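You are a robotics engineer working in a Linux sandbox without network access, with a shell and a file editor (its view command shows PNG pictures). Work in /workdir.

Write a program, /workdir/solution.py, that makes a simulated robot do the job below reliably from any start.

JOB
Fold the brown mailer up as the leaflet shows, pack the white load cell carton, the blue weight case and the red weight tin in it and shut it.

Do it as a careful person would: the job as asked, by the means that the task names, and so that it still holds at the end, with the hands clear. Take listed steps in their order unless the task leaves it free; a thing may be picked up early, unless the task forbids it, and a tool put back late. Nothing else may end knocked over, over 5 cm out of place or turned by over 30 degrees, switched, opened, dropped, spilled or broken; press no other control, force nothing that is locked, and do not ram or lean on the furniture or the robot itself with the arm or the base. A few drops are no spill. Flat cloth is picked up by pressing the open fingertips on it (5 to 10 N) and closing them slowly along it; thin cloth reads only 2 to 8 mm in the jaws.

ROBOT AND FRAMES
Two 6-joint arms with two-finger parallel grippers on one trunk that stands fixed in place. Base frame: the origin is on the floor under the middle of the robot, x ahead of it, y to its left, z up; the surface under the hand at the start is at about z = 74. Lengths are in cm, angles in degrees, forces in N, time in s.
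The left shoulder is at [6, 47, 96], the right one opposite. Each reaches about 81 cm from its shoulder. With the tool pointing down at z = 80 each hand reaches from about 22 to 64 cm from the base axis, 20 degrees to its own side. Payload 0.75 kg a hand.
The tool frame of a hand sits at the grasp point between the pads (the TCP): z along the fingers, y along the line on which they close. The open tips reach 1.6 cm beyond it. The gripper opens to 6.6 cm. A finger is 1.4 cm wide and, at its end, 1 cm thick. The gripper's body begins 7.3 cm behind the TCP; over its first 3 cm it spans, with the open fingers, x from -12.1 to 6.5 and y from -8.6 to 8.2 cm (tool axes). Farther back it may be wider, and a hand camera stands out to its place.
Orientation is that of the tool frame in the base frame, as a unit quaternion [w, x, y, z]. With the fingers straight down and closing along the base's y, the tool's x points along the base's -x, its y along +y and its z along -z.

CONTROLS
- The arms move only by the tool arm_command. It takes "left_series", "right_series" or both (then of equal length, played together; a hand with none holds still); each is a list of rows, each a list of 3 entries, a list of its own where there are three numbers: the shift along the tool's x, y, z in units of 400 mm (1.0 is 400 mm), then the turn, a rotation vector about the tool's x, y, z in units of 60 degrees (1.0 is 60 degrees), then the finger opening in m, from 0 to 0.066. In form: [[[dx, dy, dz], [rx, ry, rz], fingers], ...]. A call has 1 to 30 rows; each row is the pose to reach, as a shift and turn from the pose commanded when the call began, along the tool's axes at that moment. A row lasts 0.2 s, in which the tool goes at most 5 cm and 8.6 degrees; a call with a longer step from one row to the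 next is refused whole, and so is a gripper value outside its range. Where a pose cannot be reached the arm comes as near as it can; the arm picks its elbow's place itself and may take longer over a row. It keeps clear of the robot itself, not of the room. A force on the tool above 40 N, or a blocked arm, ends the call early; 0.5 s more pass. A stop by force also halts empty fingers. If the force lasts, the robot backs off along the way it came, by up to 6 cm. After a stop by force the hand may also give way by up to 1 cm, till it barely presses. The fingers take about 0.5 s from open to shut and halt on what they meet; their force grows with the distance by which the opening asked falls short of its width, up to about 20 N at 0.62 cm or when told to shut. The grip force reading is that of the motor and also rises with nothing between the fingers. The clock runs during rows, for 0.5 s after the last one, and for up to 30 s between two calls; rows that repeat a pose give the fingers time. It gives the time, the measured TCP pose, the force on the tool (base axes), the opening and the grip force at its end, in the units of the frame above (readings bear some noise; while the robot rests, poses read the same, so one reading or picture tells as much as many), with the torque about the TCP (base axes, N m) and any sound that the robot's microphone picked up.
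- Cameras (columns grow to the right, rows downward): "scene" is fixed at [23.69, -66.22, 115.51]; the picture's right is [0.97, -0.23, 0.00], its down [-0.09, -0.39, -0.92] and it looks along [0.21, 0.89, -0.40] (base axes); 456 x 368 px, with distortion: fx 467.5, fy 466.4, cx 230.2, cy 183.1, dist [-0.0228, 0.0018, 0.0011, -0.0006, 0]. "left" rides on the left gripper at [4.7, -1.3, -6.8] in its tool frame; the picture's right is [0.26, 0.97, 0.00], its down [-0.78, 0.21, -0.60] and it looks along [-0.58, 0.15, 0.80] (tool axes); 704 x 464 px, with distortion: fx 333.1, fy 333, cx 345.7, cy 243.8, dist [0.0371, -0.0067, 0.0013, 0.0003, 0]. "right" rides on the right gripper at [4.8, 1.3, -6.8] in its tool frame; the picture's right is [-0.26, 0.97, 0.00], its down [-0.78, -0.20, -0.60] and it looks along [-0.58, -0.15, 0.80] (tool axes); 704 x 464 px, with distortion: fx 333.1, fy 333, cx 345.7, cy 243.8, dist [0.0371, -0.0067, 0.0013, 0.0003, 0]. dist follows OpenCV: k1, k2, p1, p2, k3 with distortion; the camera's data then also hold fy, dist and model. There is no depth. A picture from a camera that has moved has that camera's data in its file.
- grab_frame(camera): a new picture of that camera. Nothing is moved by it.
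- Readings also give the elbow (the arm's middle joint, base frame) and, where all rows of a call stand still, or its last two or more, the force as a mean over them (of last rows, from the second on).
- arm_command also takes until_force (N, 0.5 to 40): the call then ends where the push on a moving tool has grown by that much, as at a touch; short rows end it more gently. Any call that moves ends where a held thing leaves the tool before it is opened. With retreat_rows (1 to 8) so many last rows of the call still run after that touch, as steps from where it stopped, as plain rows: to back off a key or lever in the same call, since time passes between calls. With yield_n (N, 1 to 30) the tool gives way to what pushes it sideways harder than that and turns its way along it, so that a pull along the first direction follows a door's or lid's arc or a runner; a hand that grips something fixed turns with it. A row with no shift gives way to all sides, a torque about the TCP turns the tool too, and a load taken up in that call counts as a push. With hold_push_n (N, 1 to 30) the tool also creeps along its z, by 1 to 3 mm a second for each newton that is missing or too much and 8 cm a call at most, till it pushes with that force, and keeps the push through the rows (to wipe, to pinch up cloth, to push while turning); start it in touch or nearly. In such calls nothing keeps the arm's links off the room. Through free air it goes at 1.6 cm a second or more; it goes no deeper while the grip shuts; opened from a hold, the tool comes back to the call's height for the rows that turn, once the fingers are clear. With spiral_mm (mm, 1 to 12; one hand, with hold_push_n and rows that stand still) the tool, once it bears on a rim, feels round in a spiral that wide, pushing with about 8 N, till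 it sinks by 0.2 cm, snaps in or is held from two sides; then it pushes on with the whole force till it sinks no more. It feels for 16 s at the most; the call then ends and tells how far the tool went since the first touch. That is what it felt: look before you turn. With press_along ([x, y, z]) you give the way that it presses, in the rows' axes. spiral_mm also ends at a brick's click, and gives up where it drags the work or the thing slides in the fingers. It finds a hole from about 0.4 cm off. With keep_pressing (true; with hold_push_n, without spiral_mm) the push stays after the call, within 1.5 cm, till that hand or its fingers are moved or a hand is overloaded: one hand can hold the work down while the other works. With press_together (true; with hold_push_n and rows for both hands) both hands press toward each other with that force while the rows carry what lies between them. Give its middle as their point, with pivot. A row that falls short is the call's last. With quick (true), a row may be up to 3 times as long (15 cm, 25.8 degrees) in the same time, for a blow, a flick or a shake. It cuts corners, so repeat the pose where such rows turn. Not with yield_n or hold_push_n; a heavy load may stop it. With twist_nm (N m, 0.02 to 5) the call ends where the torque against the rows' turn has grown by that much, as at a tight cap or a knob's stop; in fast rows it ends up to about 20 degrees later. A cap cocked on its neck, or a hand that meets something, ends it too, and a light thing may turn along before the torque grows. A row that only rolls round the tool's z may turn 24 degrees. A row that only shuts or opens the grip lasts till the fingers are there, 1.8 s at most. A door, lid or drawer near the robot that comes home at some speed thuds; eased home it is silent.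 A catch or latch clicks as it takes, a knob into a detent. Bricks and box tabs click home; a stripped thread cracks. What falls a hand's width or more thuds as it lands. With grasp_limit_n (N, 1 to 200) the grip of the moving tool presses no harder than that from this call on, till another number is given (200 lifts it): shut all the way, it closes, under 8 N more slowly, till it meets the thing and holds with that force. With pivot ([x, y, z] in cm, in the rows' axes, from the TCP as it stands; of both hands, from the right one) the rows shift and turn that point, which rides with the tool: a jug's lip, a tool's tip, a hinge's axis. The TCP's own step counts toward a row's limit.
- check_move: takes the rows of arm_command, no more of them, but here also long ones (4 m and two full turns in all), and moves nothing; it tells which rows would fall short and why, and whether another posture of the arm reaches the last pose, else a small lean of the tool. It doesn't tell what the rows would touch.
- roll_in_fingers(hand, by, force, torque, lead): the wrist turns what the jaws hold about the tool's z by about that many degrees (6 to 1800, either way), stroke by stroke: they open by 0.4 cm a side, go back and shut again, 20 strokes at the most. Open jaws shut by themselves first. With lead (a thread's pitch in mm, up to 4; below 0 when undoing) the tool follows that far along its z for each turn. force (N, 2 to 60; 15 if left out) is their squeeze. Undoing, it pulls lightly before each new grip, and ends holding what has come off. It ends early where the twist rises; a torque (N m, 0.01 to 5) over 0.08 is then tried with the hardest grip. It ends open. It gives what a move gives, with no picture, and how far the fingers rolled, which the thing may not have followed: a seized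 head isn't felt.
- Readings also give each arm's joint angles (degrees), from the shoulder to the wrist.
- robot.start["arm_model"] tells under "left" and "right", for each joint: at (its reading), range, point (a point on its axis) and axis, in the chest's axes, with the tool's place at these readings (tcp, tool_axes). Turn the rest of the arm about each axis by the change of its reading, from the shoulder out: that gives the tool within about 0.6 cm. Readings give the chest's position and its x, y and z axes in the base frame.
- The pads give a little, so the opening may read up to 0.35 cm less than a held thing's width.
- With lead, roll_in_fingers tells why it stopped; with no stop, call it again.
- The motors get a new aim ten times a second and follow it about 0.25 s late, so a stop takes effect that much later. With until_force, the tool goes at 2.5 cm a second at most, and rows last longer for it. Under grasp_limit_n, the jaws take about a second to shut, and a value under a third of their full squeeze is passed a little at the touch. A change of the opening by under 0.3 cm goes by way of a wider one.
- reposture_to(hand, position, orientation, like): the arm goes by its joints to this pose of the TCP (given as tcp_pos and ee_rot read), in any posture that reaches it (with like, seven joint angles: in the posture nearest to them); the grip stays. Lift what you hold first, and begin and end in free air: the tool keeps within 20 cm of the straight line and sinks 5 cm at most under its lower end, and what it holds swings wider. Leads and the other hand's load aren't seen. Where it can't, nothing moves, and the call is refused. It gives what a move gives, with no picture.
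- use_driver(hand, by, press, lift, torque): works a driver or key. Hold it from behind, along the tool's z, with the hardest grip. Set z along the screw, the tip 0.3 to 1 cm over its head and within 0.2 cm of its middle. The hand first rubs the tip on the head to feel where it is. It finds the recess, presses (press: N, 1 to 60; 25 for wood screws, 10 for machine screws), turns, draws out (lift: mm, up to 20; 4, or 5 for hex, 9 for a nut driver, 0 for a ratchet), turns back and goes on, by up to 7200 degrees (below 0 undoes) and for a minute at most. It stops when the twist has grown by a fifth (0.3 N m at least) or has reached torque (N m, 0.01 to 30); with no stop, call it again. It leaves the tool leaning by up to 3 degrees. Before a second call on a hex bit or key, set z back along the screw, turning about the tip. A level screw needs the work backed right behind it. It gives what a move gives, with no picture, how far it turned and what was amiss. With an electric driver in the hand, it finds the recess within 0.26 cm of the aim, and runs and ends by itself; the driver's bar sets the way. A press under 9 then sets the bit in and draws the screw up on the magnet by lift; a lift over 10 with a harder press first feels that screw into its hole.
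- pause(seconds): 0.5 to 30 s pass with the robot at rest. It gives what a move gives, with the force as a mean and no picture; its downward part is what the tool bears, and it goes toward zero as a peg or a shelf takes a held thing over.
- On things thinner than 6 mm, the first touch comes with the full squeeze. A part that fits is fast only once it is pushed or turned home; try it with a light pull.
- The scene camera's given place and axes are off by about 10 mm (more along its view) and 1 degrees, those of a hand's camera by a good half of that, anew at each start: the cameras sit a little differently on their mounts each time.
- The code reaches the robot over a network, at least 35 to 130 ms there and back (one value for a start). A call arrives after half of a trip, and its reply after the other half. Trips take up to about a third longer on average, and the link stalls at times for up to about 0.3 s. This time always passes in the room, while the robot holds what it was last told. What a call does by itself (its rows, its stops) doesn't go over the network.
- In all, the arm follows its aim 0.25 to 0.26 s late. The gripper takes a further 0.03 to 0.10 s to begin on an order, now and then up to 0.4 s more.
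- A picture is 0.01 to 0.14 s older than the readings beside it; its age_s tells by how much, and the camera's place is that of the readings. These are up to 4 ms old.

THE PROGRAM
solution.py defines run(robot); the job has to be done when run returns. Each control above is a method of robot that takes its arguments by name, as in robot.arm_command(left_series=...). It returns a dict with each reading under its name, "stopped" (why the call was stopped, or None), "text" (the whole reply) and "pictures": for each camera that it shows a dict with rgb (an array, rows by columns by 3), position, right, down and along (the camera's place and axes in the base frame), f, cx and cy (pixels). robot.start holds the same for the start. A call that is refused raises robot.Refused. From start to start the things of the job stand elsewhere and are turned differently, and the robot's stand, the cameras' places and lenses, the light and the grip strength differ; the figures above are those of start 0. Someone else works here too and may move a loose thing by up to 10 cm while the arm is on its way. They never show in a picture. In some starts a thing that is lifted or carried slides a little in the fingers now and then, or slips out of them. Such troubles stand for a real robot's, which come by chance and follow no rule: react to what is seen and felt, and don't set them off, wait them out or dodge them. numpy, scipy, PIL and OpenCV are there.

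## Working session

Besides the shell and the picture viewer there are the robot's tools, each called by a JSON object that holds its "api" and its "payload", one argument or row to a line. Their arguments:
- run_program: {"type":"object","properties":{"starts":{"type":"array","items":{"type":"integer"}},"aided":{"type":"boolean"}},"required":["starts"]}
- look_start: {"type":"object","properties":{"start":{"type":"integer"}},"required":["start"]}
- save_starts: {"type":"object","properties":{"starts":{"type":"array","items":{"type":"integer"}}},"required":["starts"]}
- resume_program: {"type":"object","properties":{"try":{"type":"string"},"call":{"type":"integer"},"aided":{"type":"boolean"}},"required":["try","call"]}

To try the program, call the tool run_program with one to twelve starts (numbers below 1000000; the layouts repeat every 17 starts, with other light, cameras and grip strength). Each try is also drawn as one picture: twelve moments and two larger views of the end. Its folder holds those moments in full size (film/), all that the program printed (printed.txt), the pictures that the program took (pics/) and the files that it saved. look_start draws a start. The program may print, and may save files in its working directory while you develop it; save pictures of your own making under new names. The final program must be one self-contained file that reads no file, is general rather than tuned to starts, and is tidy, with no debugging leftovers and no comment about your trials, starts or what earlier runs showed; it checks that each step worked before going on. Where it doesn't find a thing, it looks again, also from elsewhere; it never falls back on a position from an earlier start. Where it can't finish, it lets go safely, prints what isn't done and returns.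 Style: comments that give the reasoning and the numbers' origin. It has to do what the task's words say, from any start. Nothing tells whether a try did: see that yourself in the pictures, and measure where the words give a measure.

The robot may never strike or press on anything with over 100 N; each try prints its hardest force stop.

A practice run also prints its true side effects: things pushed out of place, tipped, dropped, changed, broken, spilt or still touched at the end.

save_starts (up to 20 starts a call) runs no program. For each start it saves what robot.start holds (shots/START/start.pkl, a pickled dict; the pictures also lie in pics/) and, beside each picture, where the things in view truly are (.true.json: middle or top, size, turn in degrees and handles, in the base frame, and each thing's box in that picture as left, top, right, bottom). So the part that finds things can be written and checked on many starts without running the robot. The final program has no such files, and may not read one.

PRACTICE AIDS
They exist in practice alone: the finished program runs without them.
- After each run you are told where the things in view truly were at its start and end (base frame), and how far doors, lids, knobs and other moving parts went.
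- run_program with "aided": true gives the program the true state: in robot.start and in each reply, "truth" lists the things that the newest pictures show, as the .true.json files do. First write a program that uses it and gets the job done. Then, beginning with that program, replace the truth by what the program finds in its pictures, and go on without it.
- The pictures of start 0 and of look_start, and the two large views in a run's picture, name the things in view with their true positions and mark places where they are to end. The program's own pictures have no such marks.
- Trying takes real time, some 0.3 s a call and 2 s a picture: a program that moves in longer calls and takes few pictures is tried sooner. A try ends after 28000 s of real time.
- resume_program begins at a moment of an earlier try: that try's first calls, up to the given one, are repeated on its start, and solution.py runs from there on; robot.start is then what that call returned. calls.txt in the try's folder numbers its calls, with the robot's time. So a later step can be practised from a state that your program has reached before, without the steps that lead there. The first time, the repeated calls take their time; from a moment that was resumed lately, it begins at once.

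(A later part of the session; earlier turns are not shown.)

```bash
cd /workdir; cat dev/lidtest.py dev/lid2.py dev/lid3.py dev/hooks.py dev/b.sh dev/off.py dev/tv.py; cat /tmp/run.py
```

```text
K='back lid Lwing Rwing tuck'
MOUNT={'left':pose([4.72,-1.28,-8.35],turn([-31.18,-23.95,72.4])),'right':pose([4.72,1.28,-8.35],turn([-25.67,-33.34,100.8]))}
def crease(w,h,name,grasps,keys,hold=0):
    G,room=w.roomiest(h,grasps,[(lambda G,k=k:w.mailer.frames(k)[name]@G,1,k) for k in keys[:1]+[{q:a[q]+(b[q]-a[q])*s for q in b} for a,b in zip(keys,keys[1:]) for s in steps(0,1,6)]]); print("room",round(room,1),[i for i,g in enumerate(grasps) if g is G])
    Tof=lambda k:w.mailer.frames(k)[name]@G; T=Tof(keys[0])
    w.fly(h,T@shift(0,0,-4),grip=4.5); w.move(h,T@shift(0,0,-1),pace=1.2,free=True); w.move(h,T,rest=1); say(w,'at',h,K)
    w.jaws(h,0)
    for i,(a,b) in enumerate(zip(keys,keys[1:])):
        w.move(h,*[Tof({q:a[q]+(b[q]-a[q])*s for q in b}) for s in steps(0,1,11)],pace=1,rest=1); say(w,str(list(b.values())),h,K)
        if hold and i in(1,len(keys)-3): w.wait(hold)
    w.jaws(h,3); w.move(h,w.aim(h)@shift(0,0,-5),pace=1.2); sync(w); say(w,'free',h,K)
def wing(w,h):
    s=SIDE[h]; n=h+' wing'; l=w.mailer.angles['lid']
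    crease(w,h,n,[pose([17.6,s*10.5,.15],turn(-EZ*s*k)@tool(0,90,90*s)) for k in(15,25,35)],[{n:max(-8,w.mailer.angles[n]),'lid':l},{n:50,'lid':l},{n:115,'lid':l+12},{n:62,'lid':l+6}])
def squeeze(w,top=165,hold=8):
    def row(h,a,l,back=0):
        s=SIDE[h]; c,sn=cos_sin(a); r=np.interp(a,[80,110],[3.3,2.7]); g=r*sn+np.interp(a,[80,100],[-.7,.3]); y=7.85+r*c+np.interp(a,[90,130],[.25,-.3])
        return Row(w.mailer.frames({'lid':l})['lid']@pose([17.3,s*y,g/2-.1-.5*(back>0)],turn(-EZ*s*25)@tool(0,90,90*s))@shift(0,0,-back),g+(back>0))
    l0=w.mailer.angles['lid']
    for h in HANDS: r=row(h,50,l0,4); w.fly(h,r.pose,r.grip)
    ks=[(50,l0,4),(50,l0,.01),(75,l0,0),(100,l0+4,0),(130,l0+8,0),(top,l0+10,0),(top,-10,0),(top,12,0),(top,5,0)]
    for a,b in zip(ks,ks[1:]):
        w.play({h:[row(h,*k) for k in steps(a,b,8)] for h in HANDS}); say(w,str(np.round(b[:2])),'left',K)
    w.play({h:[row(h,*k) for k in steps(ks[-1],(100,3,0),8)]+[row(h,*k) for k in steps((100,3,.01),(85,3,7),6)] for h in HANDS}); sync(w); say(w,'free','left',K)
def shots(w,h,n,name):
    a=unit(MOUNT[h][:3,:3]@vec(0,-.2,1)); A=turn(unit(np.cross(a,EZ))*math.degrees(math.acos(a[2]))); S=w.space(h,6.6); log=[]
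    while len(log)<n:
        tilt,az,yaw,d=w.rng.uniform([15,-180,-180,22],[60,180,180,34]); R=tool(yaw,tilt,az)@A
        T=pose(apply(w.mailer.pose,(3,0,4))-d*tool(0,tilt,az)[:,2]-R@MOUNT[h][:3,3],R); q=w.arm[h].joints(T)
        if S.clearance(q)[0]<3 or abs(q-w.arm[h].q).max()>70: continue
        w.fly(h,T,6.6); p=w.robot.grab_frame(camera=h)['pictures'][h]
        log.append(dict(h=h,p=p,q={k:w.joints(k) for k in HANDS},g={k:w.width(k) for k in HANDS},place=w.robot.place,ang=dict(w.robot.ang)))
    pickle.dump(log,open(f'views_{name}.pkl','wb'))
def drag(w,h,place):
    s=SIDE[h]; G=pose((-1,8.5*s,2.5),tool(0,10,180)); T=w.mailer.pose@G; w.fly(h,shift(0,0,6)@T,3); w.move(h,T,pace=1.2); w.jaws(h,0)
    w.move(h,flat_pose(*place)@G,pace=.8,rest=1); w.jaws(h,2.5); w.move(h,shift(0,0,7)@w.aim(h)); sync(w); print(w.mailer.place,w.mailer.angles['right top'])
def support(R,m): return max(-(R@vec(x*w,y*v,-d))@m for d,w,v in((0,.7,.9),(2,1.3,1)) for x in(-1,1) for y in(-1,1))
def wings_in(w,end=75,sd=2.3):
    l0=w.mailer.angles['lid']; a0=min(w.mailer.angles[h+' wing'] for h in HANDS)
    def row(h,a,l,x,F=0):
        s=SIDE[h]; n=h+' wing'; Fr=w.mailer.frames({'lid':l,n:a})[n]; R=w.mailer.pose[:3,:3]@tool(0,40,90*s); m=-Fr[:3,2]
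        return Row(pose(apply(Fr,vec(x,s*(7.7+sd),0))+m*support(R,m),R),0,-F*m)
    for h in HANDS:
        T=row(h,a0-15,l0,19.9).pose; w.fly(h,shift(1,2*SIDE[h],3)@T,0); w.move(h,T,free=True)
    def go(ks):
        for a,b in zip(ks,ks[1:]): w.play({h:[row(h,*k) for k in steps(a,b,7)] for h in HANDS}); say(w,str(np.round(b[:2])),'left',K)
    ks=[(a0-15,l0,19.9,0),(75,l0,19.9,2),(97,l0,19.8,3),(97,25,19.3,3),(97,45,19.2,3),(97,62,19.2,3),(95,end,19.2,3)]
    go(ks); w.wait(30); go([ks[-1],(95,60,19.4,3),(95,48,19.7,3)])
    w.play({h:w.line(h,[shift(0,3*SIDE[h],.5)@w.aim(h),shift(0,9*SIDE[h],6)@w.aim(h)],pace=.7) for h in HANDS}); sync(w); say(w,'free','left',K)
def tuck_in(w):
    h,o='right','left'; M=w.mailer.pose; l0=w.mailer.angles['lid']; a0=w.mailer.angles['tuck']; K2=K+' front'
    R=tool(0,30,75); x=5.8+3.5/math.tan(math.radians(w.mailer.angles['back']))+support(R,EX)
    T=w.mailer.at((x,1.5,3.5),R); w.fly(o,shift(2,0,3)@T,0); w.move(o,shift(.6,0,0)@T,pace=1,free=True); w.move(o,T,pace=.4); say(w,'back',o,K2)
    def row(l,q,g,roll,slack,F,Fz,opt):
        Fr=w.mailer.frames({'lid':l})['lid']@shift(22.35,-1,CARD/2-slack)
        return Row(astride(Fr,EX,-EY,g,roll,abs(opt),q,flip=np.sign(opt)),g,-F*Fr[:3,0]-Fz*EZ)
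    r=3.0; ro=55; P=lambda a,l,sl,F:(l,*corner(a,r,ro,sl),ro,sl,F,0); l1=max(l0,48); q,g=corner(108,r,ro); q0,g0=corner(60,r,ro,.6)
    ks=[(l0,q0-2.5,g0,ro,.6,0,0),P(60,l0,.6,0),P(80,l1,.4,2.5),P(100,l1,.2,2.5),P(112,l1+2,0,2.5),P(110,62,0,2.5),P(108,73,0,2.5),(77,q,4.3,25,0,0,1),(86,q,4.3,-5,0,0,2),(92,q,4.3,-8,0,0,6)]
    m={f:[w.space(h,4,{'lid':k[0]}).clearance(w.arm[h].joints(row(*k,f).pose),True)[0] for k in ks] for f in(10,-10,25,-25,40,-40)}; opt=max(m,key=lambda f:min(min(m[f]),1.5)); print(opt,np.round(m[opt],1))
    r_=row(*ks[0],opt); w.fly(h,r_.pose,r_.grip)
    for a,b in zip(ks,ks[1:]): w.play({h:[row(*k,opt) for k in steps(a,b,8)]}); say(w,str(np.round(b[:2],1)),h,K2)
    w.wait(20); w.move(h,shift(0,0,6)@w.aim(h),pace=.5); say(w,'free',h,K2); w.move(o,shift(3,0,4)@w.aim(o)); w.wait(30); sync(w); say(w,'later',h,K2)
def astride(F,out,along,g,roll,tilt,q=2.4,back=0,flip=1):
    "F: lid frame at the crease point; out: in-plane outward; along: crease direction to tilt towards"
    c,s=cos_sin(roll); jaw=out*c+EZ*s; m=out*s-EZ*c; cb,sb=cos_sin(tilt); z=-(m*cb+along*sb); y=jaw*flip
    return F@pose(-out*q-EZ*CARD/2+jaw*g/2+m*.7*sb-z*back,np.c_[np.cross(y,z),y,z])
def wings2(w):
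    l0=w.mailer.angles['lid']
    def row(h,l,d=0,roll=45,x=19,flip=1,F=0):
        s=SIDE[h]; Fr=w.mailer.frames({'lid':l})['lid']@shift(x,s*(7.7+d),CARD/2-d/8)
        return Row(astride(Fr,EY*s,EX,3.0 if roll==45 else 3.3,roll,np.interp(l,[0,65],[abs(flip),15]),flip=np.sign(flip)),3.0 if roll==45 else 3.3,-F*EZ)
    ks=[(l0,3.5,45,20),(l0,1.5,45,20),(l0+2,0,45,20),(25,0,45,19),(45,0,45,19),(66,0,45,19.5)]; flip={}
    for h in HANDS:
        m={f:[w.space(h,3,{'lid':k[0]}).clearance(w.arm[h].joints(row(h,*k,f).pose),True)[0] for k in ks] for f in(45,-45,55,-55,65,-65)}; flip[h]=max(m,key=lambda f:min(min(m[f]),2.5)); print(flip[h],np.round(m[flip[h]],1))
        w.fly(h,row(h,*ks[0],flip[h]).pose,3)
    for a,b in zip(ks,ks[1:]): w.play({h:[row(h,*k,flip[h]) for k in steps(a,b,8)] for h in HANDS}); say(w,str(np.round(b[:2])),'left',K)
    a=ks[-1]; b=(66,0,25,19.5); w.play({h:[row(h,*k,flip[h]) for k in steps(a,b,5)] for h in HANDS})
    w.move('right',shift(0,-8,6)@w.aim('right')); w.robot.grab_frame(camera='scene'); h='left'; say(w,'one',h,K)
    ks=[b,(70,0,5,19.5),(80,0,0,19.5),(52,0,0,19.5),(40,0,0,19.5)]
    for a,b in zip(ks,ks[1:]):
        w.play({h:[row(h,*k,flip[h]) for k in steps(a,b,10)]}); say(w,str(np.round(b[:2])),h,K)
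        if b[0]==80: w.wait(30)
    w.move(h,shift(0,3,4)@w.aim(h)); sync(w); say(w,'free',h,K)
def corner(a,r,roll,slack=0):
    "lid contact q and jaw width for flap angle a, contact radius r"
    c,s=cos_sin(a); u=r*c+.15*s; d=r*s-.15*c+.15+slack; cr,sr=cos_sin(roll); return d*cr/sr-u,d/sr
def wings3(w,top=118):
    l0=w.mailer.angles['lid']
    def row(h,l,q,g,roll,slack,F,flip):
        s=SIDE[h]; Fr=w.mailer.frames({'lid':l})['lid']@shift(19,s*7.7,CARD/2-slack)
        return Row(astride(Fr,EY*s,EX,g,roll,np.interp(l,[0,65],[abs(flip),15]),q,flip=np.sign(flip)),g,-F*s*Fr[:3,1])
    P=lambda a,l,sl,F:(l,*corner(a,3.3,62,sl),62,sl,F)
    q,g=corner(top,3.3,62); q0,g0=corner(62,3.3,62,.5)
    ks=[(l0,q0-2.5,g0,62,.5,0),P(62,l0,.5,0),P(80,l0,.4,1.5),P(100,l0,.2,1.5),P(top,l0+2,0,1.5),P(top,25,0,1.5),P(top,45,0,1.5),P(top,66,0,1.5),(66,q,4.3,28,0,0)]; flip={}
    for h in HANDS:
        m={f:[w.space(h,3,{'lid':k[0]}).clearance(w.arm[h].joints(row(h,*k,f).pose),True)[0] for k in ks] for f in(35,-35,45,-45,55,-55)}; flip[h]=max(m,key=lambda f:min(min(m[f]),2.5)); print(flip[h],np.round(m[flip[h]],1))
        r=row(h,*ks[0],flip[h]); w.fly(h,r.pose,r.grip)
    for a,b in zip(ks,ks[1:]):
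        w.play({h:[row(h,*k,flip[h]) for k in steps(a,b,8)] for h in HANDS}); say(w,str(np.round(b[:2],1)),'left',K)
        if abs(w.robot.place-w.mailer.place)[0]>3: return sync(w)
    w.move('right',shift(0,-8,6)@w.aim('right')); w.robot.grab_frame(camera='scene'); h='left'; say(w,'one',h,K)
    ks=[b]+[(l,q,4.3,r,0,0) for l,r in((70,8),(80,3),(52,3),(40,3))]
    for a,b in zip(ks,ks[1:]):
        w.play({h:[row(h,*k,flip[h]) for k in steps(a,b,10)]}); say(w,str(np.round(b[:2])),h,K)
        if b[0]==80: w.wait(30)
    w.move(h,shift(0,3,4)@w.aim(h)); sync(w); say(w,'free',h,K)
def ridge(w,h,lean=35,f=10):
    s=SIDE[h]; opts=[]
    for yaw in(90,-90):
        R=tool(yaw,lean,90*s); opts.append(w.mailer.at((0,s*9.0,6.2),R))
    T,room=w.roomiest(h,opts,[(lambda T:T,5,None)]); print('ridge room',room,w.arm[h].joints(T))
    return T
def tuck_plan(w,h,y=-3):
    l0=w.mailer.angles['lid']
    def row(l,q,g,roll,slack,F,Fz,opt):
        Fr=w.mailer.frames({'lid':l})['lid']@shift(22.35,y,CARD/2-slack)
        return Row(astride(Fr,EX,-EY,g,roll,opt[0],q,flip=opt[1]),g,-F*Fr[:3,0]-Fz*EZ)
    r=3.0; ro=55; P=lambda a,l,sl,F:(l,*corner(a,r,ro,sl),ro,sl,F,0); l1=max(l0,48); q,g=corner(108,r,ro); q0,g0=corner(60,r,ro,.6)
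    ks=[(l0,q0-2.5,g0,ro,.6,0,0),P(60,l0,.6,0),P(80,l1,.4,2.5),P(100,l1,.2,2.5),P(112,l1+2,0,2.5),P(110,62,0,2.5),P(108,74,0,2.5),(78,q,4.3,25,0,0,1),(86,q,4.3,-5,0,0,2),(94,q,4.3,-8,0,0,6)]
    dense=[k for a,b in zip(ks,ks[1:]) for k in steps(a,b,3)]
    m={(t,f):[w.space(h,4,{'lid':k[0]}).clearance(w.arm[h].joints(row(*k,(t,f)).pose),True)[0] for k in dense] for t in(10,17,24) for f in(1,-1)}
    print({k:round(float(min(v)),1) for k,v in m.items()})
    opt=max(m,key=lambda f:min(min(m[f]),2)-f[0]/100); return row,ks,opt
def tuck3(w):
    h,o='right','left'; K2=K+' front'
    T=ridge(w,o); w.fly(o,shift(0,1,3)@T,5); w.move(o,shift(0,0,.6)@T,pace=1,free=True); w.move(o,T,pace=.3,load=-10*EZ,rest=2); say(w,'ridge',o,K2)
    row,ks,opt=tuck_plan(w,h); print(opt)
    r_=row(*ks[0],opt); w.fly(h,r_.pose,r_.grip)
    for a,b in zip(ks,ks[1:]): w.play({h:[row(*k,opt) for k in steps(a,b,8)]}); say(w,str(np.round(b[:2],1)),h,K2)
    w.wait(20); w.move(h,shift(0,0,6)@w.aim(h),pace=.5); say(w,'free',h,K2); w.move(o,shift(0,2,4)@w.aim(o)); w.wait(30); sync(w); say(w,'later',h,K2)
def backstop(w,y,rho,sig,z=3.2,g=6.0):
    b=90-w.mailer.angles['back']; R=turn(EY*b)@turn(-EX*rho)@tool(0,sig,0); n=turn(EY*b)@EX
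    return w.mailer.at(vec(5.8,y,0)+turn(EY*b)@EZ*z+n*.7*math.cos(math.radians(sig)),R)
def tuck4(w,y=-1.5):
    h,o='right','left'; K2=K+' front'; print(w.mailer.place)
    T=backstop(w,y+.3,33,24); w.fly(o,shift(2,0,3)@T,6); w.move(o,shift(.6,0,0)@T,pace=1,free=True); w.move(o,T,pace=.3,rest=1); say(w,'stop',o,K2)
    row,ks,opt=tuck_plan(w,h,y); print(opt)
    r_=row(*ks[0],opt); w.fly(h,r_.pose,r_.grip)
    for a,b in zip(ks,ks[1:]): w.play({h:[row(*k,opt) for k in steps(a,b,8)]}); say(w,str(np.round(b[:2],1)),h,K2)
    w.wait(20); w.move(h,shift(0,0,6)@w.aim(h),pace=.5); say(w,'free',h,K2); w.move(o,shift(2,0,4)@w.aim(o)); w.wait(30); sync(w); say(w,'later',h,K2)

# ======================= DEV HOOKS
import pickle,base64
np.set_printoptions(suppress=True,linewidth=170,precision=2)
CAL={'left':([0.48,-0.1,-0.64-0.25,-1.23,2.44,-0.71],[-0.21,0.14,-0.29,0.53,-0.11,-0.08-0.2]),'right':([0.54,0.63,-0.71-0.12,-1.22,-1.33,1.99],[0.46,-0.11,-0.46,-0.54,0.17,0.27])}
NAMES={'front wall':'front','back wall':'back','lid':'lid','tuck flap':'tuck'}
for _s in HANDS: NAMES.update({_s+' '+a:_s+' '+b for a,b in(('front ear','front ear'),('back ear','back ear'),('outer wall','outer'),('wall top','top'),('inner wall','inner'),('lid wing','wing'))})
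SHORT={k:(k if ' ' not in k else k[0].upper()+k.split(' ',1)[1].replace('front ','f').replace('back ','b')) for k in CREASES}
class Spy:
    def __init__(s,r,n=0): s.r=r; s.n=n; s.start=r.start; s.Refused=r.Refused; s.ang={}; s.things={}; s.place=None; s.tilt=0; s.seen=set(); s.upd(r.start)
    def upd(s,r):
        s.seen=set()
        for t in r.get('truth') or []:
            s.things[t['name']]=t
            if t['name']=='brown mailer': s.place=vec(*t['centre'][:2],wrap(t['yaw']+90)); s.tilt=t['tilt']
            elif 'now' in t and t['name'][13:] in NAMES: s.ang[NAMES[t['name'][13:]]]=t['now']; s.seen.add(NAMES[t['name'][13:]])
    def __getattr__(s,k):
        def f(**kw):
            s.n+=1; r=getattr(s.r,k)(**kw); s.upd(r)
            extra=[l for l in r['text'].split('\n') if l.startswith(('heard','stopped')) or 'out of reach' in l]
            if extra: print('   !!',s.n,[e[:150] for e in extra])
            return r
        return f
def say(w,label,h,keys=''):
    r=w.reply; s=w.robot; M=w.mailer.pose
    print(f"{r['time_s']:4.0f} {label:8s}",h[0],(inv(M)@w.tip(h))[:3,3].round(1),'e',(M[:3,:3].T@(w.tip(h)-w.aim(h))[:3,3]).round(1),'F',np.round(r[h+'_force']).astype(int),'g',round(w.width(h),1),'dM',(s.place-w.mailer.place).round(1),s.tilt,' '.join(f"{SHORT[k]}{'=' if k in s.seen else '~'}{v:.0f}" for k,v in s.ang.items() if SHORT[k] in keys.split()))
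def sync(w):
    w.robot.grab_frame(camera='scene'); w.mailer.place=w.robot.place.copy(); w.mailer.angles.update(w.robot.ang)
def from_old(cls,robot):
    st=pickle.loads(base64.b64decode(STATE)); w=cls(Spy(robot,st['n'])); w.robot.ang={**{k:st['ang'].get(SHORT[k],0) for k in CREASES},**w.robot.ang}; w.mailer=Mailer((0,0,0))
    for h in HANDS:
        a=w.arm[h]; dq,bb=CAL[h]; a.offset=vec(*dq); a.base=shift(35,0,74)@twist(vec(*bb))@shift(-35,0,-74); a.command=st['cmd'][h]; a.grip=st['grip'][h]
    sync(w); return w
def ckpt(w,name):
    d={k:v for k,v in w.__dict__.items() if k not in('robot','reply')}
    pickle.dump(dict(n=w.robot.n,ang=w.robot.ang,d=pickle.dumps(plain(d))),open(f'ck_{name}.pkl','wb')); print('CKPT',name,w.robot.n)
def plain(o):
    if isinstance(o,dict): return {k:plain(v) for k,v in o.items()}
    if isinstance(o,list): return [plain(v) for v in o]
    if type(o).__name__ in('Arm','Mailer','Thing','Table','View'): return ('@',type(o).__name__,plain({k:v for k,v in o.__dict__.items() if not(type(o).__name__=='View' and isinstance(v,np.ndarray) and v.size>5000)}))
    return o
def unplain(o):
    if isinstance(o,dict): return {k:unplain(v) for k,v in o.items()}
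    if isinstance(o,list): return [unplain(v) for v in o]
    if isinstance(o,tuple) and len(o)==3 and isinstance(o[0],str) and o[0]=='@': x=object.__new__(globals()[o[1]]); x.__dict__.update(unplain(o[2])); return x
    return o
def resume(cls,robot):
    if not STATE: return cls(Spy(robot))
    st=pickle.loads(base64.b64decode(STATE)); w=cls(Spy(robot,st['n'])); w.robot.ang={**st['ang'],**w.robot.ang}; w.__dict__.update(unplain(pickle.loads(st['d']))); return w
#!/bin/bash
# usage: b.sh [ckpt.pkl] < script      (dev build: src + hooks + script)
cd /workdir
{ cat src/[0-9]*.py; if [ -n "$1" ]; then echo "STATE='$(base64 -w0 $1)'"; else echo "STATE=''"; fi; cat dev/hooks.py; cat; } > solution.py
python -c "import ast;ast.parse(open('solution.py').read())"
[ -n "$1" ] && python -c "import pickle,numpy;print('resume at',pickle.load(open('$1','rb'))['n'])"
true
import glob,pickle,time
exec(''.join(open(f).read() for f in sorted(glob.glob('/workdir/src/[0-9]*.py')))); STATE=''; exec(open('/workdir/dev/hooks.py').read())
class Fake:
    def __init__(s): s.start=pickle.load(open('/workdir/shots/4/start.pkl','rb'))
def offline(cls,place,**ang):
    w=cls(Fake()); w.mailer=Mailer(place); LONG={v:k for k,v in SHORT.items()}; w.mailer.angles.update({LONG[k]:v for k,v in ang.items()})
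    for h in HANDS: w.arm[h].q=solve(h,pose([30,SIDE[h]*45,105],tool()))
    return w
BOX=dict(front=84,back=84,**{s+k:90 for s in 'LR' for k in('outer','top','inner','fear','bear')})
exec(open('/workdir/dev/off.py').read()); import sys; sys.path.insert(0,'/workdir/dev'); from mont import mont
def overlay(view,mailer,base=None):
    im=np.dstack([view.mat*60+view.white*200+view.blue*255,view.mat*120+view.white*200+view.card*110,view.card*200+view.white*200+view.red*255]).clip(0,255).astype(np.uint8) if base is None else base.copy()
    uv,n,_,_=silhouette(view,mailer); f,g=view.crossings(view.card,uv,n,4,view.dark)
    for u,ff,gg in zip(uv,f,g): cv2.circle(im,tuple(np.round(u).astype(int)),1,(0,255,255) if gg and abs(ff)<1.2 else (255,0,255) if gg else (255,255,0),-1)
    return im
def run(robot):
    w=from_old(Worker,robot); w.mailer.angles['lid']=-51.4
    for h in HANDS: w.anchor(h)
    drag(w,'right',(35.3,0,0)); w.mailer.angles['lid']=l=-51.4
    w.fly('left',pose([32,38,100],tool(-20)))
    crease(w,'right','tuck',[pose([25.8,-5.2,.15],turn(EZ*k)@tool(180,90,-90)) for k in(10,20,30)],[dict(tuck=0,lid=l),dict(tuck=50,lid=-48),dict(tuck=120,lid=-40),dict(tuck=74,lid=-44)],20)
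    for h in('right','left'):
        s=SIDE[h]; n=h+' wing'; l=w.mailer.angles['lid']
        ks=[(max(-8,w.mailer.angles[n]),l),(50,l),(120,l+4)]+([(72,l+3)] if s<0 else [(72,l+4),(70,26),(70,8)])
        crease(w,h,n,[pose([17.6,s*10.5,.15],turn(-EZ*s*k)@tool(0,90,90*s)) for k in(9,12,15,19,24)],[{n:a,'lid':b} for a,b in ks],20)
        w.fly(h,pose([32,38*s,100],tool(-20*s)))
    ckpt(w,'creased'); wings2(w); ckpt(w,'wings')
    if w.mailer.angles['lid']>36 and w.mailer.angles['left wing']>84: tuck_in(w); ckpt(w,'shut')
```

```bash
cd /workdir; ls runs/024 runs/055 runs/056 | head -60; for r in 019 020 021 022 023 024; do echo == $r; ls runs/$r; done | head -80
```

```text
== 019
== 020
== 021
== 022
== 023
== 024ls: cannot access 'runs/024': No such file or directory
ls: cannot access 'runs/055': No such file or directory
ls: cannot access 'runs/056': No such file or directory
ls: cannot access 'runs/019': No such file or directory
ls: cannot access 'runs/020': No such file or directory
ls: cannot access 'runs/021': No such file or directory
ls: cannot access 'runs/022': No such file or directory
ls: cannot access 'runs/023': No such file or directory
ls: cannot access 'runs/024': No such file or directory
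```

```bash
cd /workdir; ls runs | tr '\n' ' '; echo; ls runs/024* runs/056*; for r in runs/01[89]* runs/02[0-4]*; do echo == $r; ls $r; done | head -70
```

```text
002_start0 003_start4 004_start4 005_start4 006_start4 007_start4 008_start4 009_start4 010_start4 011_start4 012_start4 013_start4 014_start4 015_start4 016_start4 017_start4 019_start4 020_start4 021_start4 022_start4 023_start4 024_start4 025_start4 026_start4 027_start4 028_start4 029_start4 030_start4 031_start4 032_start4 033_start4 034_start4 035_start4 036_start4 037_start4 038_start4 039_start4 040_start4 041_start4 042_start4 043_start4 044_start4 045_start10 045_start14 045_start3 045_start6 046_start4 047_start4 048_start4 049_start4 050_start4 051_start4 052_start4 053_start4 054_start4 055_start4 056_start4 
runs/024_start4:
calls.txt
ck_back.pkl
ck_over.pkl
film
film.png
pics
printed.txt
solution.py

runs/056_start4:
calls.txt
film
film.png
pics
printed.txt
solution.py
== runs/019_start4
calls.txt
ck_wing.pkl
film
film.png
pics
printed.txt
solution.py
== runs/020_start4
calls.txt
ck_wing.pkl
film
film.png
pics
printed.txt
solution.py
== runs/021_start4
calls.txt
ck_wing.pkl
film
film.png
pics
printed.txt
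solution.py
== runs/022_start4
calls.txt
ck_back.pkl
ck_over.pkl
ck_pinch.pkl
film
film.png
pics
printed.txt
solution.py
== runs/023_start4
calls.txt
ck_back.pkl
film
film.png
pics
printed.txt
solution.py
== runs/024_start4
calls.txt
ck_back.pkl
ck_over.pkl
film
film.png
pics
printed.txt
solution.py
```

```bash
cd /workdir; grep -n "def raise_edge" -A22 runs/021_start4/solution.py; grep -n "^def run" -A25 runs/021_start4/solution.py; cat runs/021_start4/printed.txt | head -40; grep -n "^def run" -A25 runs/024_start4/solution.py;  cat runs/024_start4/printed.txt
```

```text
194:def raise_edge(b,h,hinge,az,r,yaw,K,pre=3.0,to=85,lean=25):
195-    "friction lift; hinge point (x,y), outward azimuth az, radius r"
196-    n=V(math.cos(math.radians(az)),math.sin(math.radians(az)),0); Z=V(0,0,1); H=V(*hinge,0); Rm=b.M0[:3,:3]
197-    def P(u,z,l):
198-        R=tool(yaw,l,az); out=R[:,1]*np.sign(R[:,1]@n); return b.W(h,H+n*u+Z*z+out*0.85,R)
199-    b.move(h,P(r+0.9,4,0),g=0); b.move(h,P(r+0.9,0.7,0),hold=1)
200-    b.move(h,P(r+0.9,0,0),step=0.3,hold=1,learn=False,F=V(0,0,-2)); b.say('down',h,K)
201-    b.move(h,P(r-0.1,0,0),step=0.3,hold=2,learn=False,F=Rm@(-pre*n-2.5*Z)); b.say('in',h,K)
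202-    keys=[(0,r-.1,0,pre),(15,r-.1,0,pre),(30,r-.15,.4,pre),(45,r-.3,.8,pre*.6),(60,r-.8,1,0),(85,r-1.4,1,0),(120,r-1.4,.8,0),(160,r-1.4,0,0)]
203-    A=np.array(keys); a0=0
204-    for a1 in [k[0] for k in keys[1:] if k[0]<to]+[to]:
205-        rows=[]
206-        for a in np.linspace(a0,a1,int((a1-a0)/3)+1)[1:]:
207-            rr,l,f=[np.interp(a,A[:,0],A[:,j]) for j in(1,2,3)]; c,s=math.cos(math.radians(a)),math.sin(math.radians(a))
208-            rows.append((P(rr*c,rr*s,l*lean),0,-Rm@(n*c+Z*s)*f))
209-        b.play({h:rows},learn=False); b.say('arc %d'%a1,h,K); a0=a1
210-    return P
211-def run(robot):
212-    b=Exp(robot); h='left'; K='Lwing lid back tuck'
213-    b.up('right',4); b.hold('right',(13.2,-5.5),nat(35,-130),f=12); b.shot('left'); b.sync()
214-    P=raise_edge(b,h,(18.1,7.7),90,4.85,0,K,to=100)
215-    b.move(h,P(3,4,25),P(7,5,25),step=1); b.say('free',h,K); b.shot('left')
216-    b.ckpt('wing')
211:def run(robot):
212-    b=Exp(robot); h='left'; K='Lwing lid back tuck'
213-    b.up('right',4); b.hold('right',(13.2,-5.5),nat(35,-130),f=12); b.shot('left'); b.sync()
214-    P=raise_edge(b,h,(18.1,7.7),90,4.85,0,K,to=100)
215-    b.move(h,P(3,4,25),P(7,5,25),step=1); b.say('free',h,K); b.shot('left')
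216-    b.ckpt('wing')
  33 hold    r [13.1 -5.7  0.8] e [-0.1 -0.2  0.1] F [-6 -6 18] g 0.0 M [-0.1 -0.2] 0 0 
  37 down    l [18.1 14.3  0.1] e [ 0.  -0.   0.1] F [-2  2 12] g 0.0 M [0. 0.] 0 0 back=-0 Lwing=0 lid=0 tuck=0
  39 in      l [18.  13.2  0.1] e [-0.1 -0.1  0.1] F [-11  12   9] g 0.0 M [0. 0.] 0 0 back=-0 Lwing=-0 lid=0 tuck=0
  40 arc 15  l [18.  13.1  0.6] e [-0.1 -0.  -0.6] F [ 0  6 -4] g 0.0 M [0. 0.] 0 0 back=-0 Lwing=6 lid=0 tuck=0
  42 arc 30  l [18.2 12.8  1.7] e [ 0.1  0.2 -0.5] F [10  2 -4] g 0.0 M [0.1 0.1] 0 0 back=-0 Lwing=21 lid=0 tuck=0
  44 arc 45  l [18.3 12.3  2.6] e [ 0.2  0.5 -0.4] F [ 6  2 -2] g 0.0 M [0.2 0.2] 0 0 back=-0 Lwing=34 lid=0 tuck=0
  46 arc 60  l [18.7 11.7  3. ] e [ 0.6  1.2 -0.2] F [1 5 4] g 0.0 M [0.4 0.5] -2 0 back=-0 Lwing=41 lid=0 tuck=0
  48 arc 85  l [19.  10.   2.8] e [ 0.9  1.2 -0.2] F [-6  5  2] g 0.0 M [0.8 0.9] -5 0 back=-0 Lwing=57 lid=0 tuck=0
  50 arc 100 l [18.6  8.7  2.9] e [ 0.5  0.8 -0.2] F [-8  7  2] g 0.0 M [0.8 0.9] -5 0 back=-0 Lwing=74 lid=0 tuck=0
  52 free    l [18.  15.2  4.4] e [-0.1 -0.2 -0.2] F [ 7 -2 -5] g 0.0 M [0.8 0.9] -5 0 back=-0 Lwing=35 lid=0 tuck=0
CKPT wing 34
228:def run(robot):
229-    b=Exp(robot); h='left'; K='Lwing lid back'
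230-    G=pose([18,9.6,.15],rz(-10)@tool(0,90,90))
231-    A=np.array([(0,0,48),(20,0,35),(40,0,20),(60,0,10),(100,-5,0),(115,-15,0),(130,-33,0),(150,-62,0)])
232-    ang=lambda a:dict(back=a,lid=np.interp(a,A[:,0],A[:,1]),Lwing=np.interp(a,A[:,0],A[:,2]))
233-    Tof=lambda a: frames(ang(a))['Lwing']@G; Pof=lambda a: spot(ang(a),'back',11.42,5)
234-    swing(b,h,Tof,V(5.65,0,.15),V(0,-1,0),Pof,list(range(0,151,10))+[150,150],17,K=K,every=2)
235-    b.shot('left'); b.shot('scene'); b.wait(20); b.say('held',h,K); b.ckpt('over')
236-    b.move(h,*[b.M0@Tof(a) for a in (140,130,120,110)],b.M0@frames(dict(back=88,lid=-22,Lwing=5))['Lwing']@G,step=1)
237-    b.move(h,b.aim[h],g=3,hold=3); b.move(h,b.aim[h]@shift(0,0,-6),step=1); b.shot('scene'); b.say('free',h,K); b.ckpt('back')
  68 20 f1.2 lag0.1 l [17.3  9.4  5.5] e [0.4 0.2 0.1] F [10 -1 -6] g 0.2 M [0. 0.] 1 2 back=12 Lwing=35 lid=5
  70 40 f1.9 lag0.0 l [15.2  9.8  9. ] e [0.5 0.3 0.4] F [10  1 -5] g 0.2 M [-0.1  0.1] 1 5 back=27 Lwing=20 lid=8
  72 60 f2.7 lag-0.0 l [11.8  9.9 11.5] e [0.2 0.3 0.5] F [ 9  2 -5] g 0.2 M [-0.1  0.1] 1 3 back=54 Lwing=9 lid=3
  75 80 f2.9 lag-0.2 l [ 7.7  9.9 12.4] e [-0.2  0.4  0.2] F [ 8  4 -6] g 0.2 M [-0.2  0.2] 2 1 back=79 Lwing=2 lid=-1
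  78 100 f2.5 lag-0.3 l [ 3.7  9.9 12.3] e [-0.3  0.3 -0.1] F [ 8  2 -6] g 0.2 M [-0.3  0.2] 2 0 back=100 Lwing=-4 lid=-3
  80 120 f2.6 lag-0.0 l [ 1.5  9.9 11.8] e [-0.2  0.3  0.1] F [6 2 7] g 0.3 M [-0.4  0.3] 3 0 back=114 Lwing=-5 lid=-11
  82 140 f3.6 lag-0.2 l [ 0.3  9.9 10.5] e [-0.6  0.3  0.1] F [ 0  6 12] g 0.3 M [-0.4  0.3] 3 0 back=136 Lwing=-6 lid=-39
  85 150 f4.1 lag0.2 l [0.6 9.9 9.9] e [-0.3  0.3  0.3] F [ 0  5 14] g 0.2 M [-0.4  0.3] 3 0 back=144 Lwing=-5 lid=-54
  86 150 f4.3 lag0.1 l [0.5 9.9 9.9] e [-0.3  0.3  0.2] F [ 0  7 14] g 0.2 M [-0.4  0.3] 3 0 back=145 Lwing=-6 lid=-54
 107 held    l [0.5 9.8 9.7] e [-0.4  0.2  0.1] F [ 1  6 12] g 0.2 M [-0.4  0.2] 3 0 back=147 Lwing=-6 lid=-57
CKPT over 64
 113 free    l [ 8.5 15.3 13.4] e [ 0.1 -0.2  0.2] F [ 4  0 -5] g 3.0 M [ 0.1 -0. ] 0 0 back=83 Lwing=11 lid~-57
CKPT back 68
```

```bash
cd /workdir; sed -n '/DEV HOOKS/,$p' runs/056_start4/solution.py | tail -32; cat runs/056_start4/printed.txt
```

```text
    st=pickle.loads(base64.b64decode(STATE)); w=cls(Spy(robot,st['n'])); w.robot.ang={**{k:st['ang'].get(SHORT[k],0) for k in CREASES},**w.robot.ang}; w.mailer=Mailer((0,0,0))
    for h in HANDS:
        a=w.arm[h]; dq,bb=CAL[h]; a.offset=vec(*dq); a.base=shift(35,0,74)@twist(vec(*bb))@shift(-35,0,-74); a.command=st['cmd'][h]; a.grip=st['grip'][h]
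    sync(w); return w
def ckpt(w,name):
    d={k:v for k,v in w.__dict__.items() if k not in('robot','reply')}
    pickle.dump(dict(n=w.robot.n,ang=w.robot.ang,d=pickle.dumps(plain(d))),open(f'ck_{name}.pkl','wb')); print('CKPT',name,w.robot.n)
def plain(o):
    if isinstance(o,dict): return {k:plain(v) for k,v in o.items()}
    if isinstance(o,list): return [plain(v) for v in o]
    if type(o).__name__ in('Arm','Mailer','Thing','Table','View'): return ('@',type(o).__name__,plain({k:v for k,v in o.__dict__.items() if not(type(o).__name__=='View' and isinstance(v,np.ndarray) and v.size>5000)}))
    return o
def unplain(o):
    if isinstance(o,dict): return {k:unplain(v) for k,v in o.items()}
    if isinstance(o,list): return [unplain(v) for v in o]
    if isinstance(o,tuple) and len(o)==3 and isinstance(o[0],str) and o[0]=='@': x=object.__new__(globals()[o[1]]); x.__dict__.update(unplain(o[2])); return x
    return o
def resume(cls,robot):
    if not STATE: return cls(Spy(robot))
    st=pickle.loads(base64.b64decode(STATE)); w=cls(Spy(robot,st['n'])); w.robot.ang={**st['ang'],**w.robot.ang}; w.__dict__.update(unplain(pickle.loads(st['d']))); return w
def run(robot):
    w=Worker(Spy(robot)); w.mailer=Mailer((0,0,0))
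    for h in HANDS:
        a=w.arm[h]; dq,bb=CAL[h]; a.offset=vec(*dq); a.base=shift(35,0,74)@twist(vec(*bb))@shift(-35,0,-74); w.anchor(h)
    sync(w); w.fly('right',pose([32,-38,100],tool(20))); h='left'
    def tow(p,g,f,d,dh,pace=.6):
        sync(w); G=pose((*p,CARD),tool(-30)); T=w.mailer.pose@G; w.fly(h,shift(0,0,4)@T,g); w.move(h,shift(0,0,.6)@T,free=True); w.move(h,T,pace=.3,load=-f*EZ,rest=2); sync(w)
        A=w.tip(h); P0=w.mailer.place.copy(); c=apply(inv(w.mailer.pose),A[:3,3]); B=pose(T[:3,3]+vec(*d,0),turn(EZ*dh)@T[:3,:3])
        w.move(h,B,pace=pace,load=-f*EZ+.35*f*unit(vec(*d,0)),rest=2); sync(w); E=w.tip(h)
        print(p,g,f,d,dh,'tip',(E-A)[:3,3].round(1),turn_of(E[:3,:3]@A[:3,:3].T).round(0),'card',(apply(w.mailer.pose,c)-A[:3,3])[:2].round(1),(w.mailer.place-P0)[2],'z',round(E[2,3]-74,2),np.round(w.reply[h+'_force']))
        w.move(h,w.aim(h),rest=1,load=-f*EZ); w.move(h,shift(0,0,3)@w.aim(h),pace=.5)
    tow((5.3,0),0,8,(0,6),0); tow((5.3,0),0,4,(0,6),0); tow((5.3,0),6.6,8,(0,-6),0); tow((5.3,0),6.6,8,(0,0),-20); tow((5.3,0),6.6,14,(0,0),20); tow((5.3,0),0,8,(0,0),-20); tow((0,15),0,8,(-4,0),0); tow((0,15),0,8,(4,0),0,1.5);  tow((5.3,0),0,14,(0,6),0,1.5)
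(5.3, 0) 0 8 (0, 6) 0 tip [0.5 6.7 0. ] [ 1. -0. -0.] card [0.4 5.6] 0.0 z 0.34 [ 4. -8.  4.]
(5.3, 0) 0 4 (0, 6) 0 tip [0.1 5.6 0. ] [ 0. -0. -1.] card [0.2 4.3] 0.0 z 0.33 [ 3. -5.  1.]
(5.3, 0) 6.6 8 (0, -6) 0 tip [ 0.3 -6.3  0.1] [-1. -0.  2.] card [ 0.4 -5.6] 1.0 z 0.38 [-4. 10. 14.]
(5.3, 0) 6.6 8 (0, 0) -20 tip [0.1 0.1 0. ] [ -0.   0. -17.] card [ 0.  -0.1] -1.0 z 0.31 [-2.  2. 16.]
(5.3, 0) 6.6 14 (0, 0) 20 tip [-0.8 -0.3  0. ] [ 1.  0. 16.] card [ 0.2 -0.1] 1.0 z 0.33 [-8.  6. 27.]
(5.3, 0) 0 8 (0, 0) -20 tip [0.1 0.2 0. ] [ -0.   0. -19.] card [-0. -0.] 0.0 z 0.31 [-8.  7. 19.]
(0, 15) 0 8 (-4, 0) 0 tip [-4.1 -0.2  0. ] [0. 0. 1.] card [-3.5 -0.2] 5.0 z 0.2 [ 6. -2.  1.]
   !! 73 ['stopped in row 3 (left hand): the force on the tool passed its limit at 40 N (the readings are from after the stop); the commanded pose is now the mea']
Traceback (most recent call last):
  File "solution.py", line 606, in run
    tow((5.3,0),0,8,(0,6),0); tow((5.3,0),0,4,(0,6),0); tow((5.3,0),6.6,8,(0,-6),0); tow((5.3,0),6.6,8,(0,0),-20); tow((5.3,0),6.6,14,(0,0),20); tow((5.3,0),0,8,(0,0),-20); tow((0,15),0,8,(-4,0),0); tow((0,15),0,8,(4,0),0,1.5);  tow((5.3,0),0,14,(0,6),0,1.5)
                                                                                                                                                                                                       ~~~^^^^^^^^^^^^^^^^^^^^^^^^
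  File "solution.py", line 603, in tow
    w.move(h,B,pace=pace,load=-f*EZ+.35*f*unit(vec(*d,0)),rest=2); sync(w); E=w.tip(h)
    ~~~~~~^^^^^^^^^^^^^^^^^^^^^^^^^^^^^^^^^^^^^^^^^^^^^^^^^^^^^^^
  File "solution.py", line 316, in move
    return self.play({hand: self.line(hand, poses, grip, pace, rest, load)}, free)
           ~~~~~~~~~^^^^^^^^^^^^^^^^^^^^^^^^^^^^^^^^^^^^^^^^^^^^^^^^^^^^^^^^^^^^^^
  File "solution.py", line 298, in play
    raise Snag(trouble)
<run_path>.Snag: stopped in row 3 (left hand): the force on the tool passed its limit at 40 N (the readings are from after the stop); the commanded pose is now the measured one
```

View /workdir/start0/pics/000_scene.png

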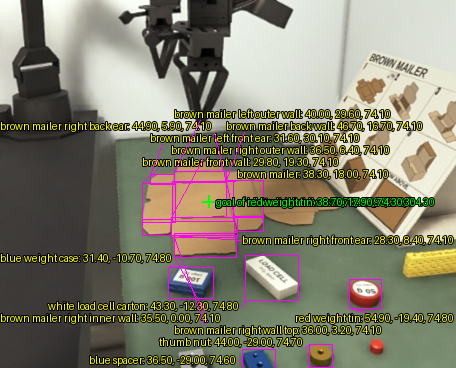

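```bash
cd /workdir; grep -n "^def run" -A22 runs/022_start4/solution.py; head -8 runs/022_start4/printed.txt;  grep -n "^def run" -A16 runs/028_start4/solution.py; cat runs/028_start4/printed.txt; grep -n "^def run" -A12 runs/029_start4/solution.py; head -20 runs/029_start4/printed.txt
```

```text
216:def run(robot):
217-    b=Exp(robot); h='left'; K='Lwing lid back tuck'
218-    b.up('right',5); b.sync(); b.hold('right',(-3.5,-5),tool(90,25,-165),f=16); b.shot('left'); b.sync()
219-    G=pose([18,9.6,.15],rz(-10)@tool(0,90,90)); W=lambda w,d,o=0: b.M0@frames(dict(Lwing=w))['Lwing']@shift(0,0,o)@G@shift(0,0,-d)
220-    b.move(h,shift(0,0,4)@W(48,5,-1),g=1.6); b.move(h,W(48,4,-1),hold=1); b.shot('left'); b.move(h,W(48,2,-1),W(48,0),step=0.7,hold=1); b.say('in',h,K)
221-    b.move(h,b.aim[h],g=0,hold=4,learn=False); b.say('shut',h,K); b.ckpt('pinch')
222-    keys=[dict(back=a,lid=l,Lwing=w) for a,l,w in((0,0,48),(20,-5,35),(40,-12,20),(60,-20,10),(100,-40,0),(125,-55,0),(150,-70,0))]
223-    carry(b,h,keys,G,'Lwing',K); b.shot('left'); b.shot('scene'); b.wait(20); b.say('held',h,K); b.ckpt('over')
224-    carry(b,h,[keys[-1],dict(back=90,lid=-40,Lwing=5)],G,'Lwing',K)
225-    b.move(h,b.aim[h],g=3,hold=3); b.move(h,b.aim[h]@shift(0,0,-6),step=1); b.shot('scene'); b.say('free',h,K); b.wait(30); b.shot('scene'); b.say('free',h,K); b.ckpt('back')
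  58 hold    r [-4.1 -5.4  0.5] e [-0.6 -0.4 -0.3] F [-3 -9 25] g 0.0 M [0. 0.] 0 0 
  64 in      l [18.3  9.1  1.7] e [0.3 0.1 0.2] F [-7  2  4] g 1.6 M [0. 0.] 0 0 back=-0 Lwing=39 lid=0 tuck=0
  65 shut    l [18.3  8.9  1.8] e [ 0.3 -0.   0.2] F [0 3 5] g 0.2 M [ 0.1 -0. ] 0 0 back=-0 Lwing=48 lid=0 tuck=0
CKPT pinch 44
  67 carry   l [17.6  9.5  4.6] e [ 0.4  0.2 -0.3] F [10 -3 -7] g 0.2 M [0.  0.1] 1 2 back=9 Lwing=35 lid=2 tuck=0
  68 carry   l [16.3 10.   7.5] e [ 0.8  0.5 -0. ] F [ 8  0 -4] g 0.2 M [-0.2  0.1] 2 7 back=15 Lwing=20 lid=5 tuck=0
  70 carry   l [14.6 10.4  9.9] e [1.2 0.8 0.3] F [10  0 -6] g 0.2 M [-0.3  0.2] 2 9 back=27 Lwing=10 lid=4 tuck=0
  73 carry   l [ 9.9 10.8 12.1] e [1.9 1.2 0.6] F [10  3 -6] g 0.2 M [-0.6  0.4] 4 4 back=62 Lwing=-1 lid=-4 tuck=0
226:def run(robot):
227-    b=Exp(robot); h='left'; K='lid back front'
228-    G=pose([18,9.6,.15],rz(-10)@tool(0,90,90))
229-    A=np.array([(0,0,48),(20,0,35),(40,0,20),(60,0,10),(100,-5,0),(115,-15,0),(130,-33,0),(150,-62,0)])
230-    ang=lambda a:dict(back=a,lid=np.interp(a,A[:,0],A[:,1]),Lwing=np.interp(a,A[:,0],A[:,2]))
231-    Tof=lambda a: frames(ang(a))['Lwing']@G; L=frames(dict(back=84,lid=-27,Lwing=10))['Lwing']@G
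232-    b.move(h,b.M0@blend(Tof(150),L,.5)@shift(0,0,0),b.M0@L,step=0.7)
233-    b.up('right',5)
234-    b.move(h,pose([42,7,74],np.eye(3))@L,step=0.7,hold=1)
235-    b.move(h,b.aim[h],g=3,hold=3); b.move(h,b.aim[h]@shift(0,0,-6),step=1); b.shot('scene'); b.sync(); print(b.M0[:2,3]); b.say('free',h,K)
236-    b.go('right',(-2,-10,8),tool(68,33,-100)); b.hold('right',(2,-10),tool(68,33,-78),f=16); b.sync()
237-    b.via(h,[((-2,22,16),tool(-40,45,110)),((-12,10,12),tool(-90,0,0))],g=0); b.ckpt('pre_front')
238-    geo=flap(b,h,(-5.65,-6),180,5.7,17,-90,K)
239-    b.shot('scene'); b.wait(20); b.say('held',h,K)
240-    b.move(h,*[b.M0@geo(a)[0] for a in range(140,70,-10)],step=1); b.move(h,shift(-1,0,4)@b.aim[h]); b.shot('scene'); b.say('free',h,K); b.ckpt('front')
[41.7  7.1]
 117 free    l [ 9.5 15.2 13.1] e [-0.1 -0.1  0.1] F [ 7 -2 -5] g 3.0 M [0. 0.] 0 0 back=82 lid~-57 front=1
 124 hold    r [  1.8 -10.8   0.6] e [-0.2 -0.8 -0.3] F [-6 -2 28] g 0.0 M [-0.1 -0.1] 0 0 
CKPT pre_front 75
   catch z0 0.00 z 0.03 [-0.67  0.37]
 136 caught  l [-11.8  -5.8   0. ] e [ 0.3  0.2 -0.1] F [-6  2 -1] g 0.0 M [0.1 0. ] 0 0 back=82 lid=-28 front=1
 139 20 f1.6 lag0.3 l [-11.4  -5.7   1.3] e [ 0.5  0.3 -0.5] F [ -1 -10  -6] g 0.0 M [0.4 0. ] -1 1 back=82 lid=-28 front=13
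 142 40 f2.7 lag-0.5 l [-10.1  -5.7   3.2] e [ 0.9  0.3 -0.1] F [-4 -6 -3] g 0.0 M [ 1.  -0.1] -2 2 back=82 lid=-28 front=35
 144 60 f2.1 lag-0.2 l [-8.9 -6.1  4.1] e [ 0.2 -0.1  0.1] F [-4 -4  0] g 0.0 M [ 1.  -0.1] -2 4 back=82 lid=-28 front=50
 146 80 f2.3 lag-0.3 l [-7.1 -6.2  4.5] e [ 0.2 -0.2  0.4] F [-6  8  3] g 0.0 M [ 1.  -0.1] -2 1 back=82 lid=-28 front=70
 149 100 f2.4 lag-0.2 l [-5.5 -6.3  4.5] e [ 0.3 -0.3  0.5] F [-7  5  5] g 0.0 M [ 1.  -0.1] -2 0 back=82 lid=-28 front=89
 151 120 f2.4 lag-0.2 l [-3.7 -6.3  4.2] e [ 0.6 -0.3  0.7] F [-4  3  6] g 0.0 M [ 1.1 -0.1] -2 0 back=82 lid=-28 front=111
 154 140 f2.9 lag-0.0 l [-2.6 -6.2  3.1] e [ 0.6 -0.2  0.5] F [-3  2  5] g 0.0 M [ 1.1 -0.1] -2 0 back=82 lid=-28 front=131
 156 150 f3.7 lag0.2 l [-2.1 -6.2  2.5] e [ 0.5 -0.2  0.6] F [-4  3 10] g 0.0 M [ 1.1 -0.1] -2 0 back=82 lid=-28 front=139
 177 held    l [-2.1 -6.2  2.5] e [ 0.6 -0.2  0.5] F [-3  1  9] g 0.0 M [ 1.1 -0.1] -2 0 back=82 lid=-28 front=141
 180 free    l [-8.4 -6.1  8.2] e [ 0.  -0.1  0. ] F [ 3 -8 -3] g 0.0 M [ 1.1 -0.1] -2 0 back=82 lid=-28 front=84
CKPT front 101
287:def run(robot):
288-    b=Exp(robot); b.held=('right',b.aim['right'],16,b.tip('right')[:3,3])
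289-    back_wall(b); b.ckpt('back'); front_wall(b); b.ckpt('front'); ears(b,'L'); b.shot('scene'); b.ckpt('earsL')
  70 40 f1.8 lag-0.0 l [15.2  9.8  9.1] e [0.5 0.3 0.5] F [11  0 -6] g 0.2 M [-0.  0.] 1 5 back=27 lid=7
  75 80 f3.0 lag-0.4 l [ 7.5  9.8 12.5] e [-0.4  0.3  0.3] F [ 9  2 -5] g 0.2 M [-0.1  0.1] 2 1 back=81 lid=-3
  80 120 f2.6 lag-0.0 l [ 1.9  9.8 11.9] e [-0.3  0.2  0.2] F [2 2 9] g 0.2 M [-0.2  0.1] 3 0 back=114 lid=-13
  85 155 f3.9 lag0.4 l [3.  9.9 9.1] e [0.1 0.3 0.4] F [ 0  5 16] g 0.2 M [-0.3  0.2] 3 0 back=146 lid~-13
  86 155 f4.4 lag0.2 l [2.9 9.9 8.9] e [-0.   0.3  0.3] F [ 2  4 15] g 0.2 M [-0.3  0.2] 3 0 back=148 lid~-13
 107 held    l [2.6 9.9 8.5] e [-0.3  0.3 -0.1] F [ 1  4 10] g 0.2 M [-0.3  0.2] 3 0 back=153 lid~-13
[41.9  7.8]
 118 free    l [12.2 15.3 11.4] e [ 0.2 -0.1 -0. ] F [ 8 -1 -5] g 3.0 M [0. 0.] 0 0 back=83 lid=-48
CKPT back 68
 124 hold    r [  2.1 -10.8   0.6] e [ 0.1 -0.8 -0.3] F [-4 -2 28] g 0.0 M [0. 0.] 0 0 
   catch z0 0.02 z 0.04 [-0.7   0.29]
 139 caught  l [-11.9  -5.7   0.1] e [ 0.2  0.3 -0.1] F [-6  0 -1] g 0.0 M [0. 0.] 0 1 front=1
 141 20 f1.5 lag0.6 l [-11.8  -5.7   1.2] e [ 0.2  0.3 -0.7] F [-3 -9 -6] g 0.0 M [0. 0.] 0 1 front=12
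 144 40 f3.4 lag-0.6 l [-10.5  -5.8   3.6] e [0.5 0.2 0.4] F [-8 -3  1] g 0.0 M [0.  0.1] 0 2 front=41
 146 60 f1.5 lag-0.3 l [-8.9 -6.   4.3] e [0.2 0.  0.3] F [-3 -5  0] g 0.0 M [0.  0.1] -1 1 front=60
 149 80 f2.4 lag-0.4 l [-7.1 -6.1  4.6] e [ 0.3 -0.1  0.5] F [-6  5  3] g 0.0 M [0.  0.1] -1 0 front=81
 151 100 f2.0 lag-0.2 l [-5.5 -6.1  4.5] e [ 0.3 -0.1  0.5] F [-6  4  4] g 0.0 M [0.  0.1] -1 0 front=99
 154 120 f2.3 lag-0.1 l [-4.  -6.1  4. ] e [ 0.4 -0.1  0.5] F [-4  2  6] g 0.0 M [0.  0.1] -1 0 front=119
 156 140 f3.0 lag0.1 l [-2.8 -6.2  3.1] e [ 0.4 -0.2  0.5] F [-4  5  8] g 0.0 M [0.  0.1] -1 0 front=137
 158 148 f4.4 lag0.4 l [-2.5 -6.2  2.8] e [ 0.3 -0.2  0.7] F [-5  4 11] g 0.0 M [0.  0.1] -1 0 front=141
```

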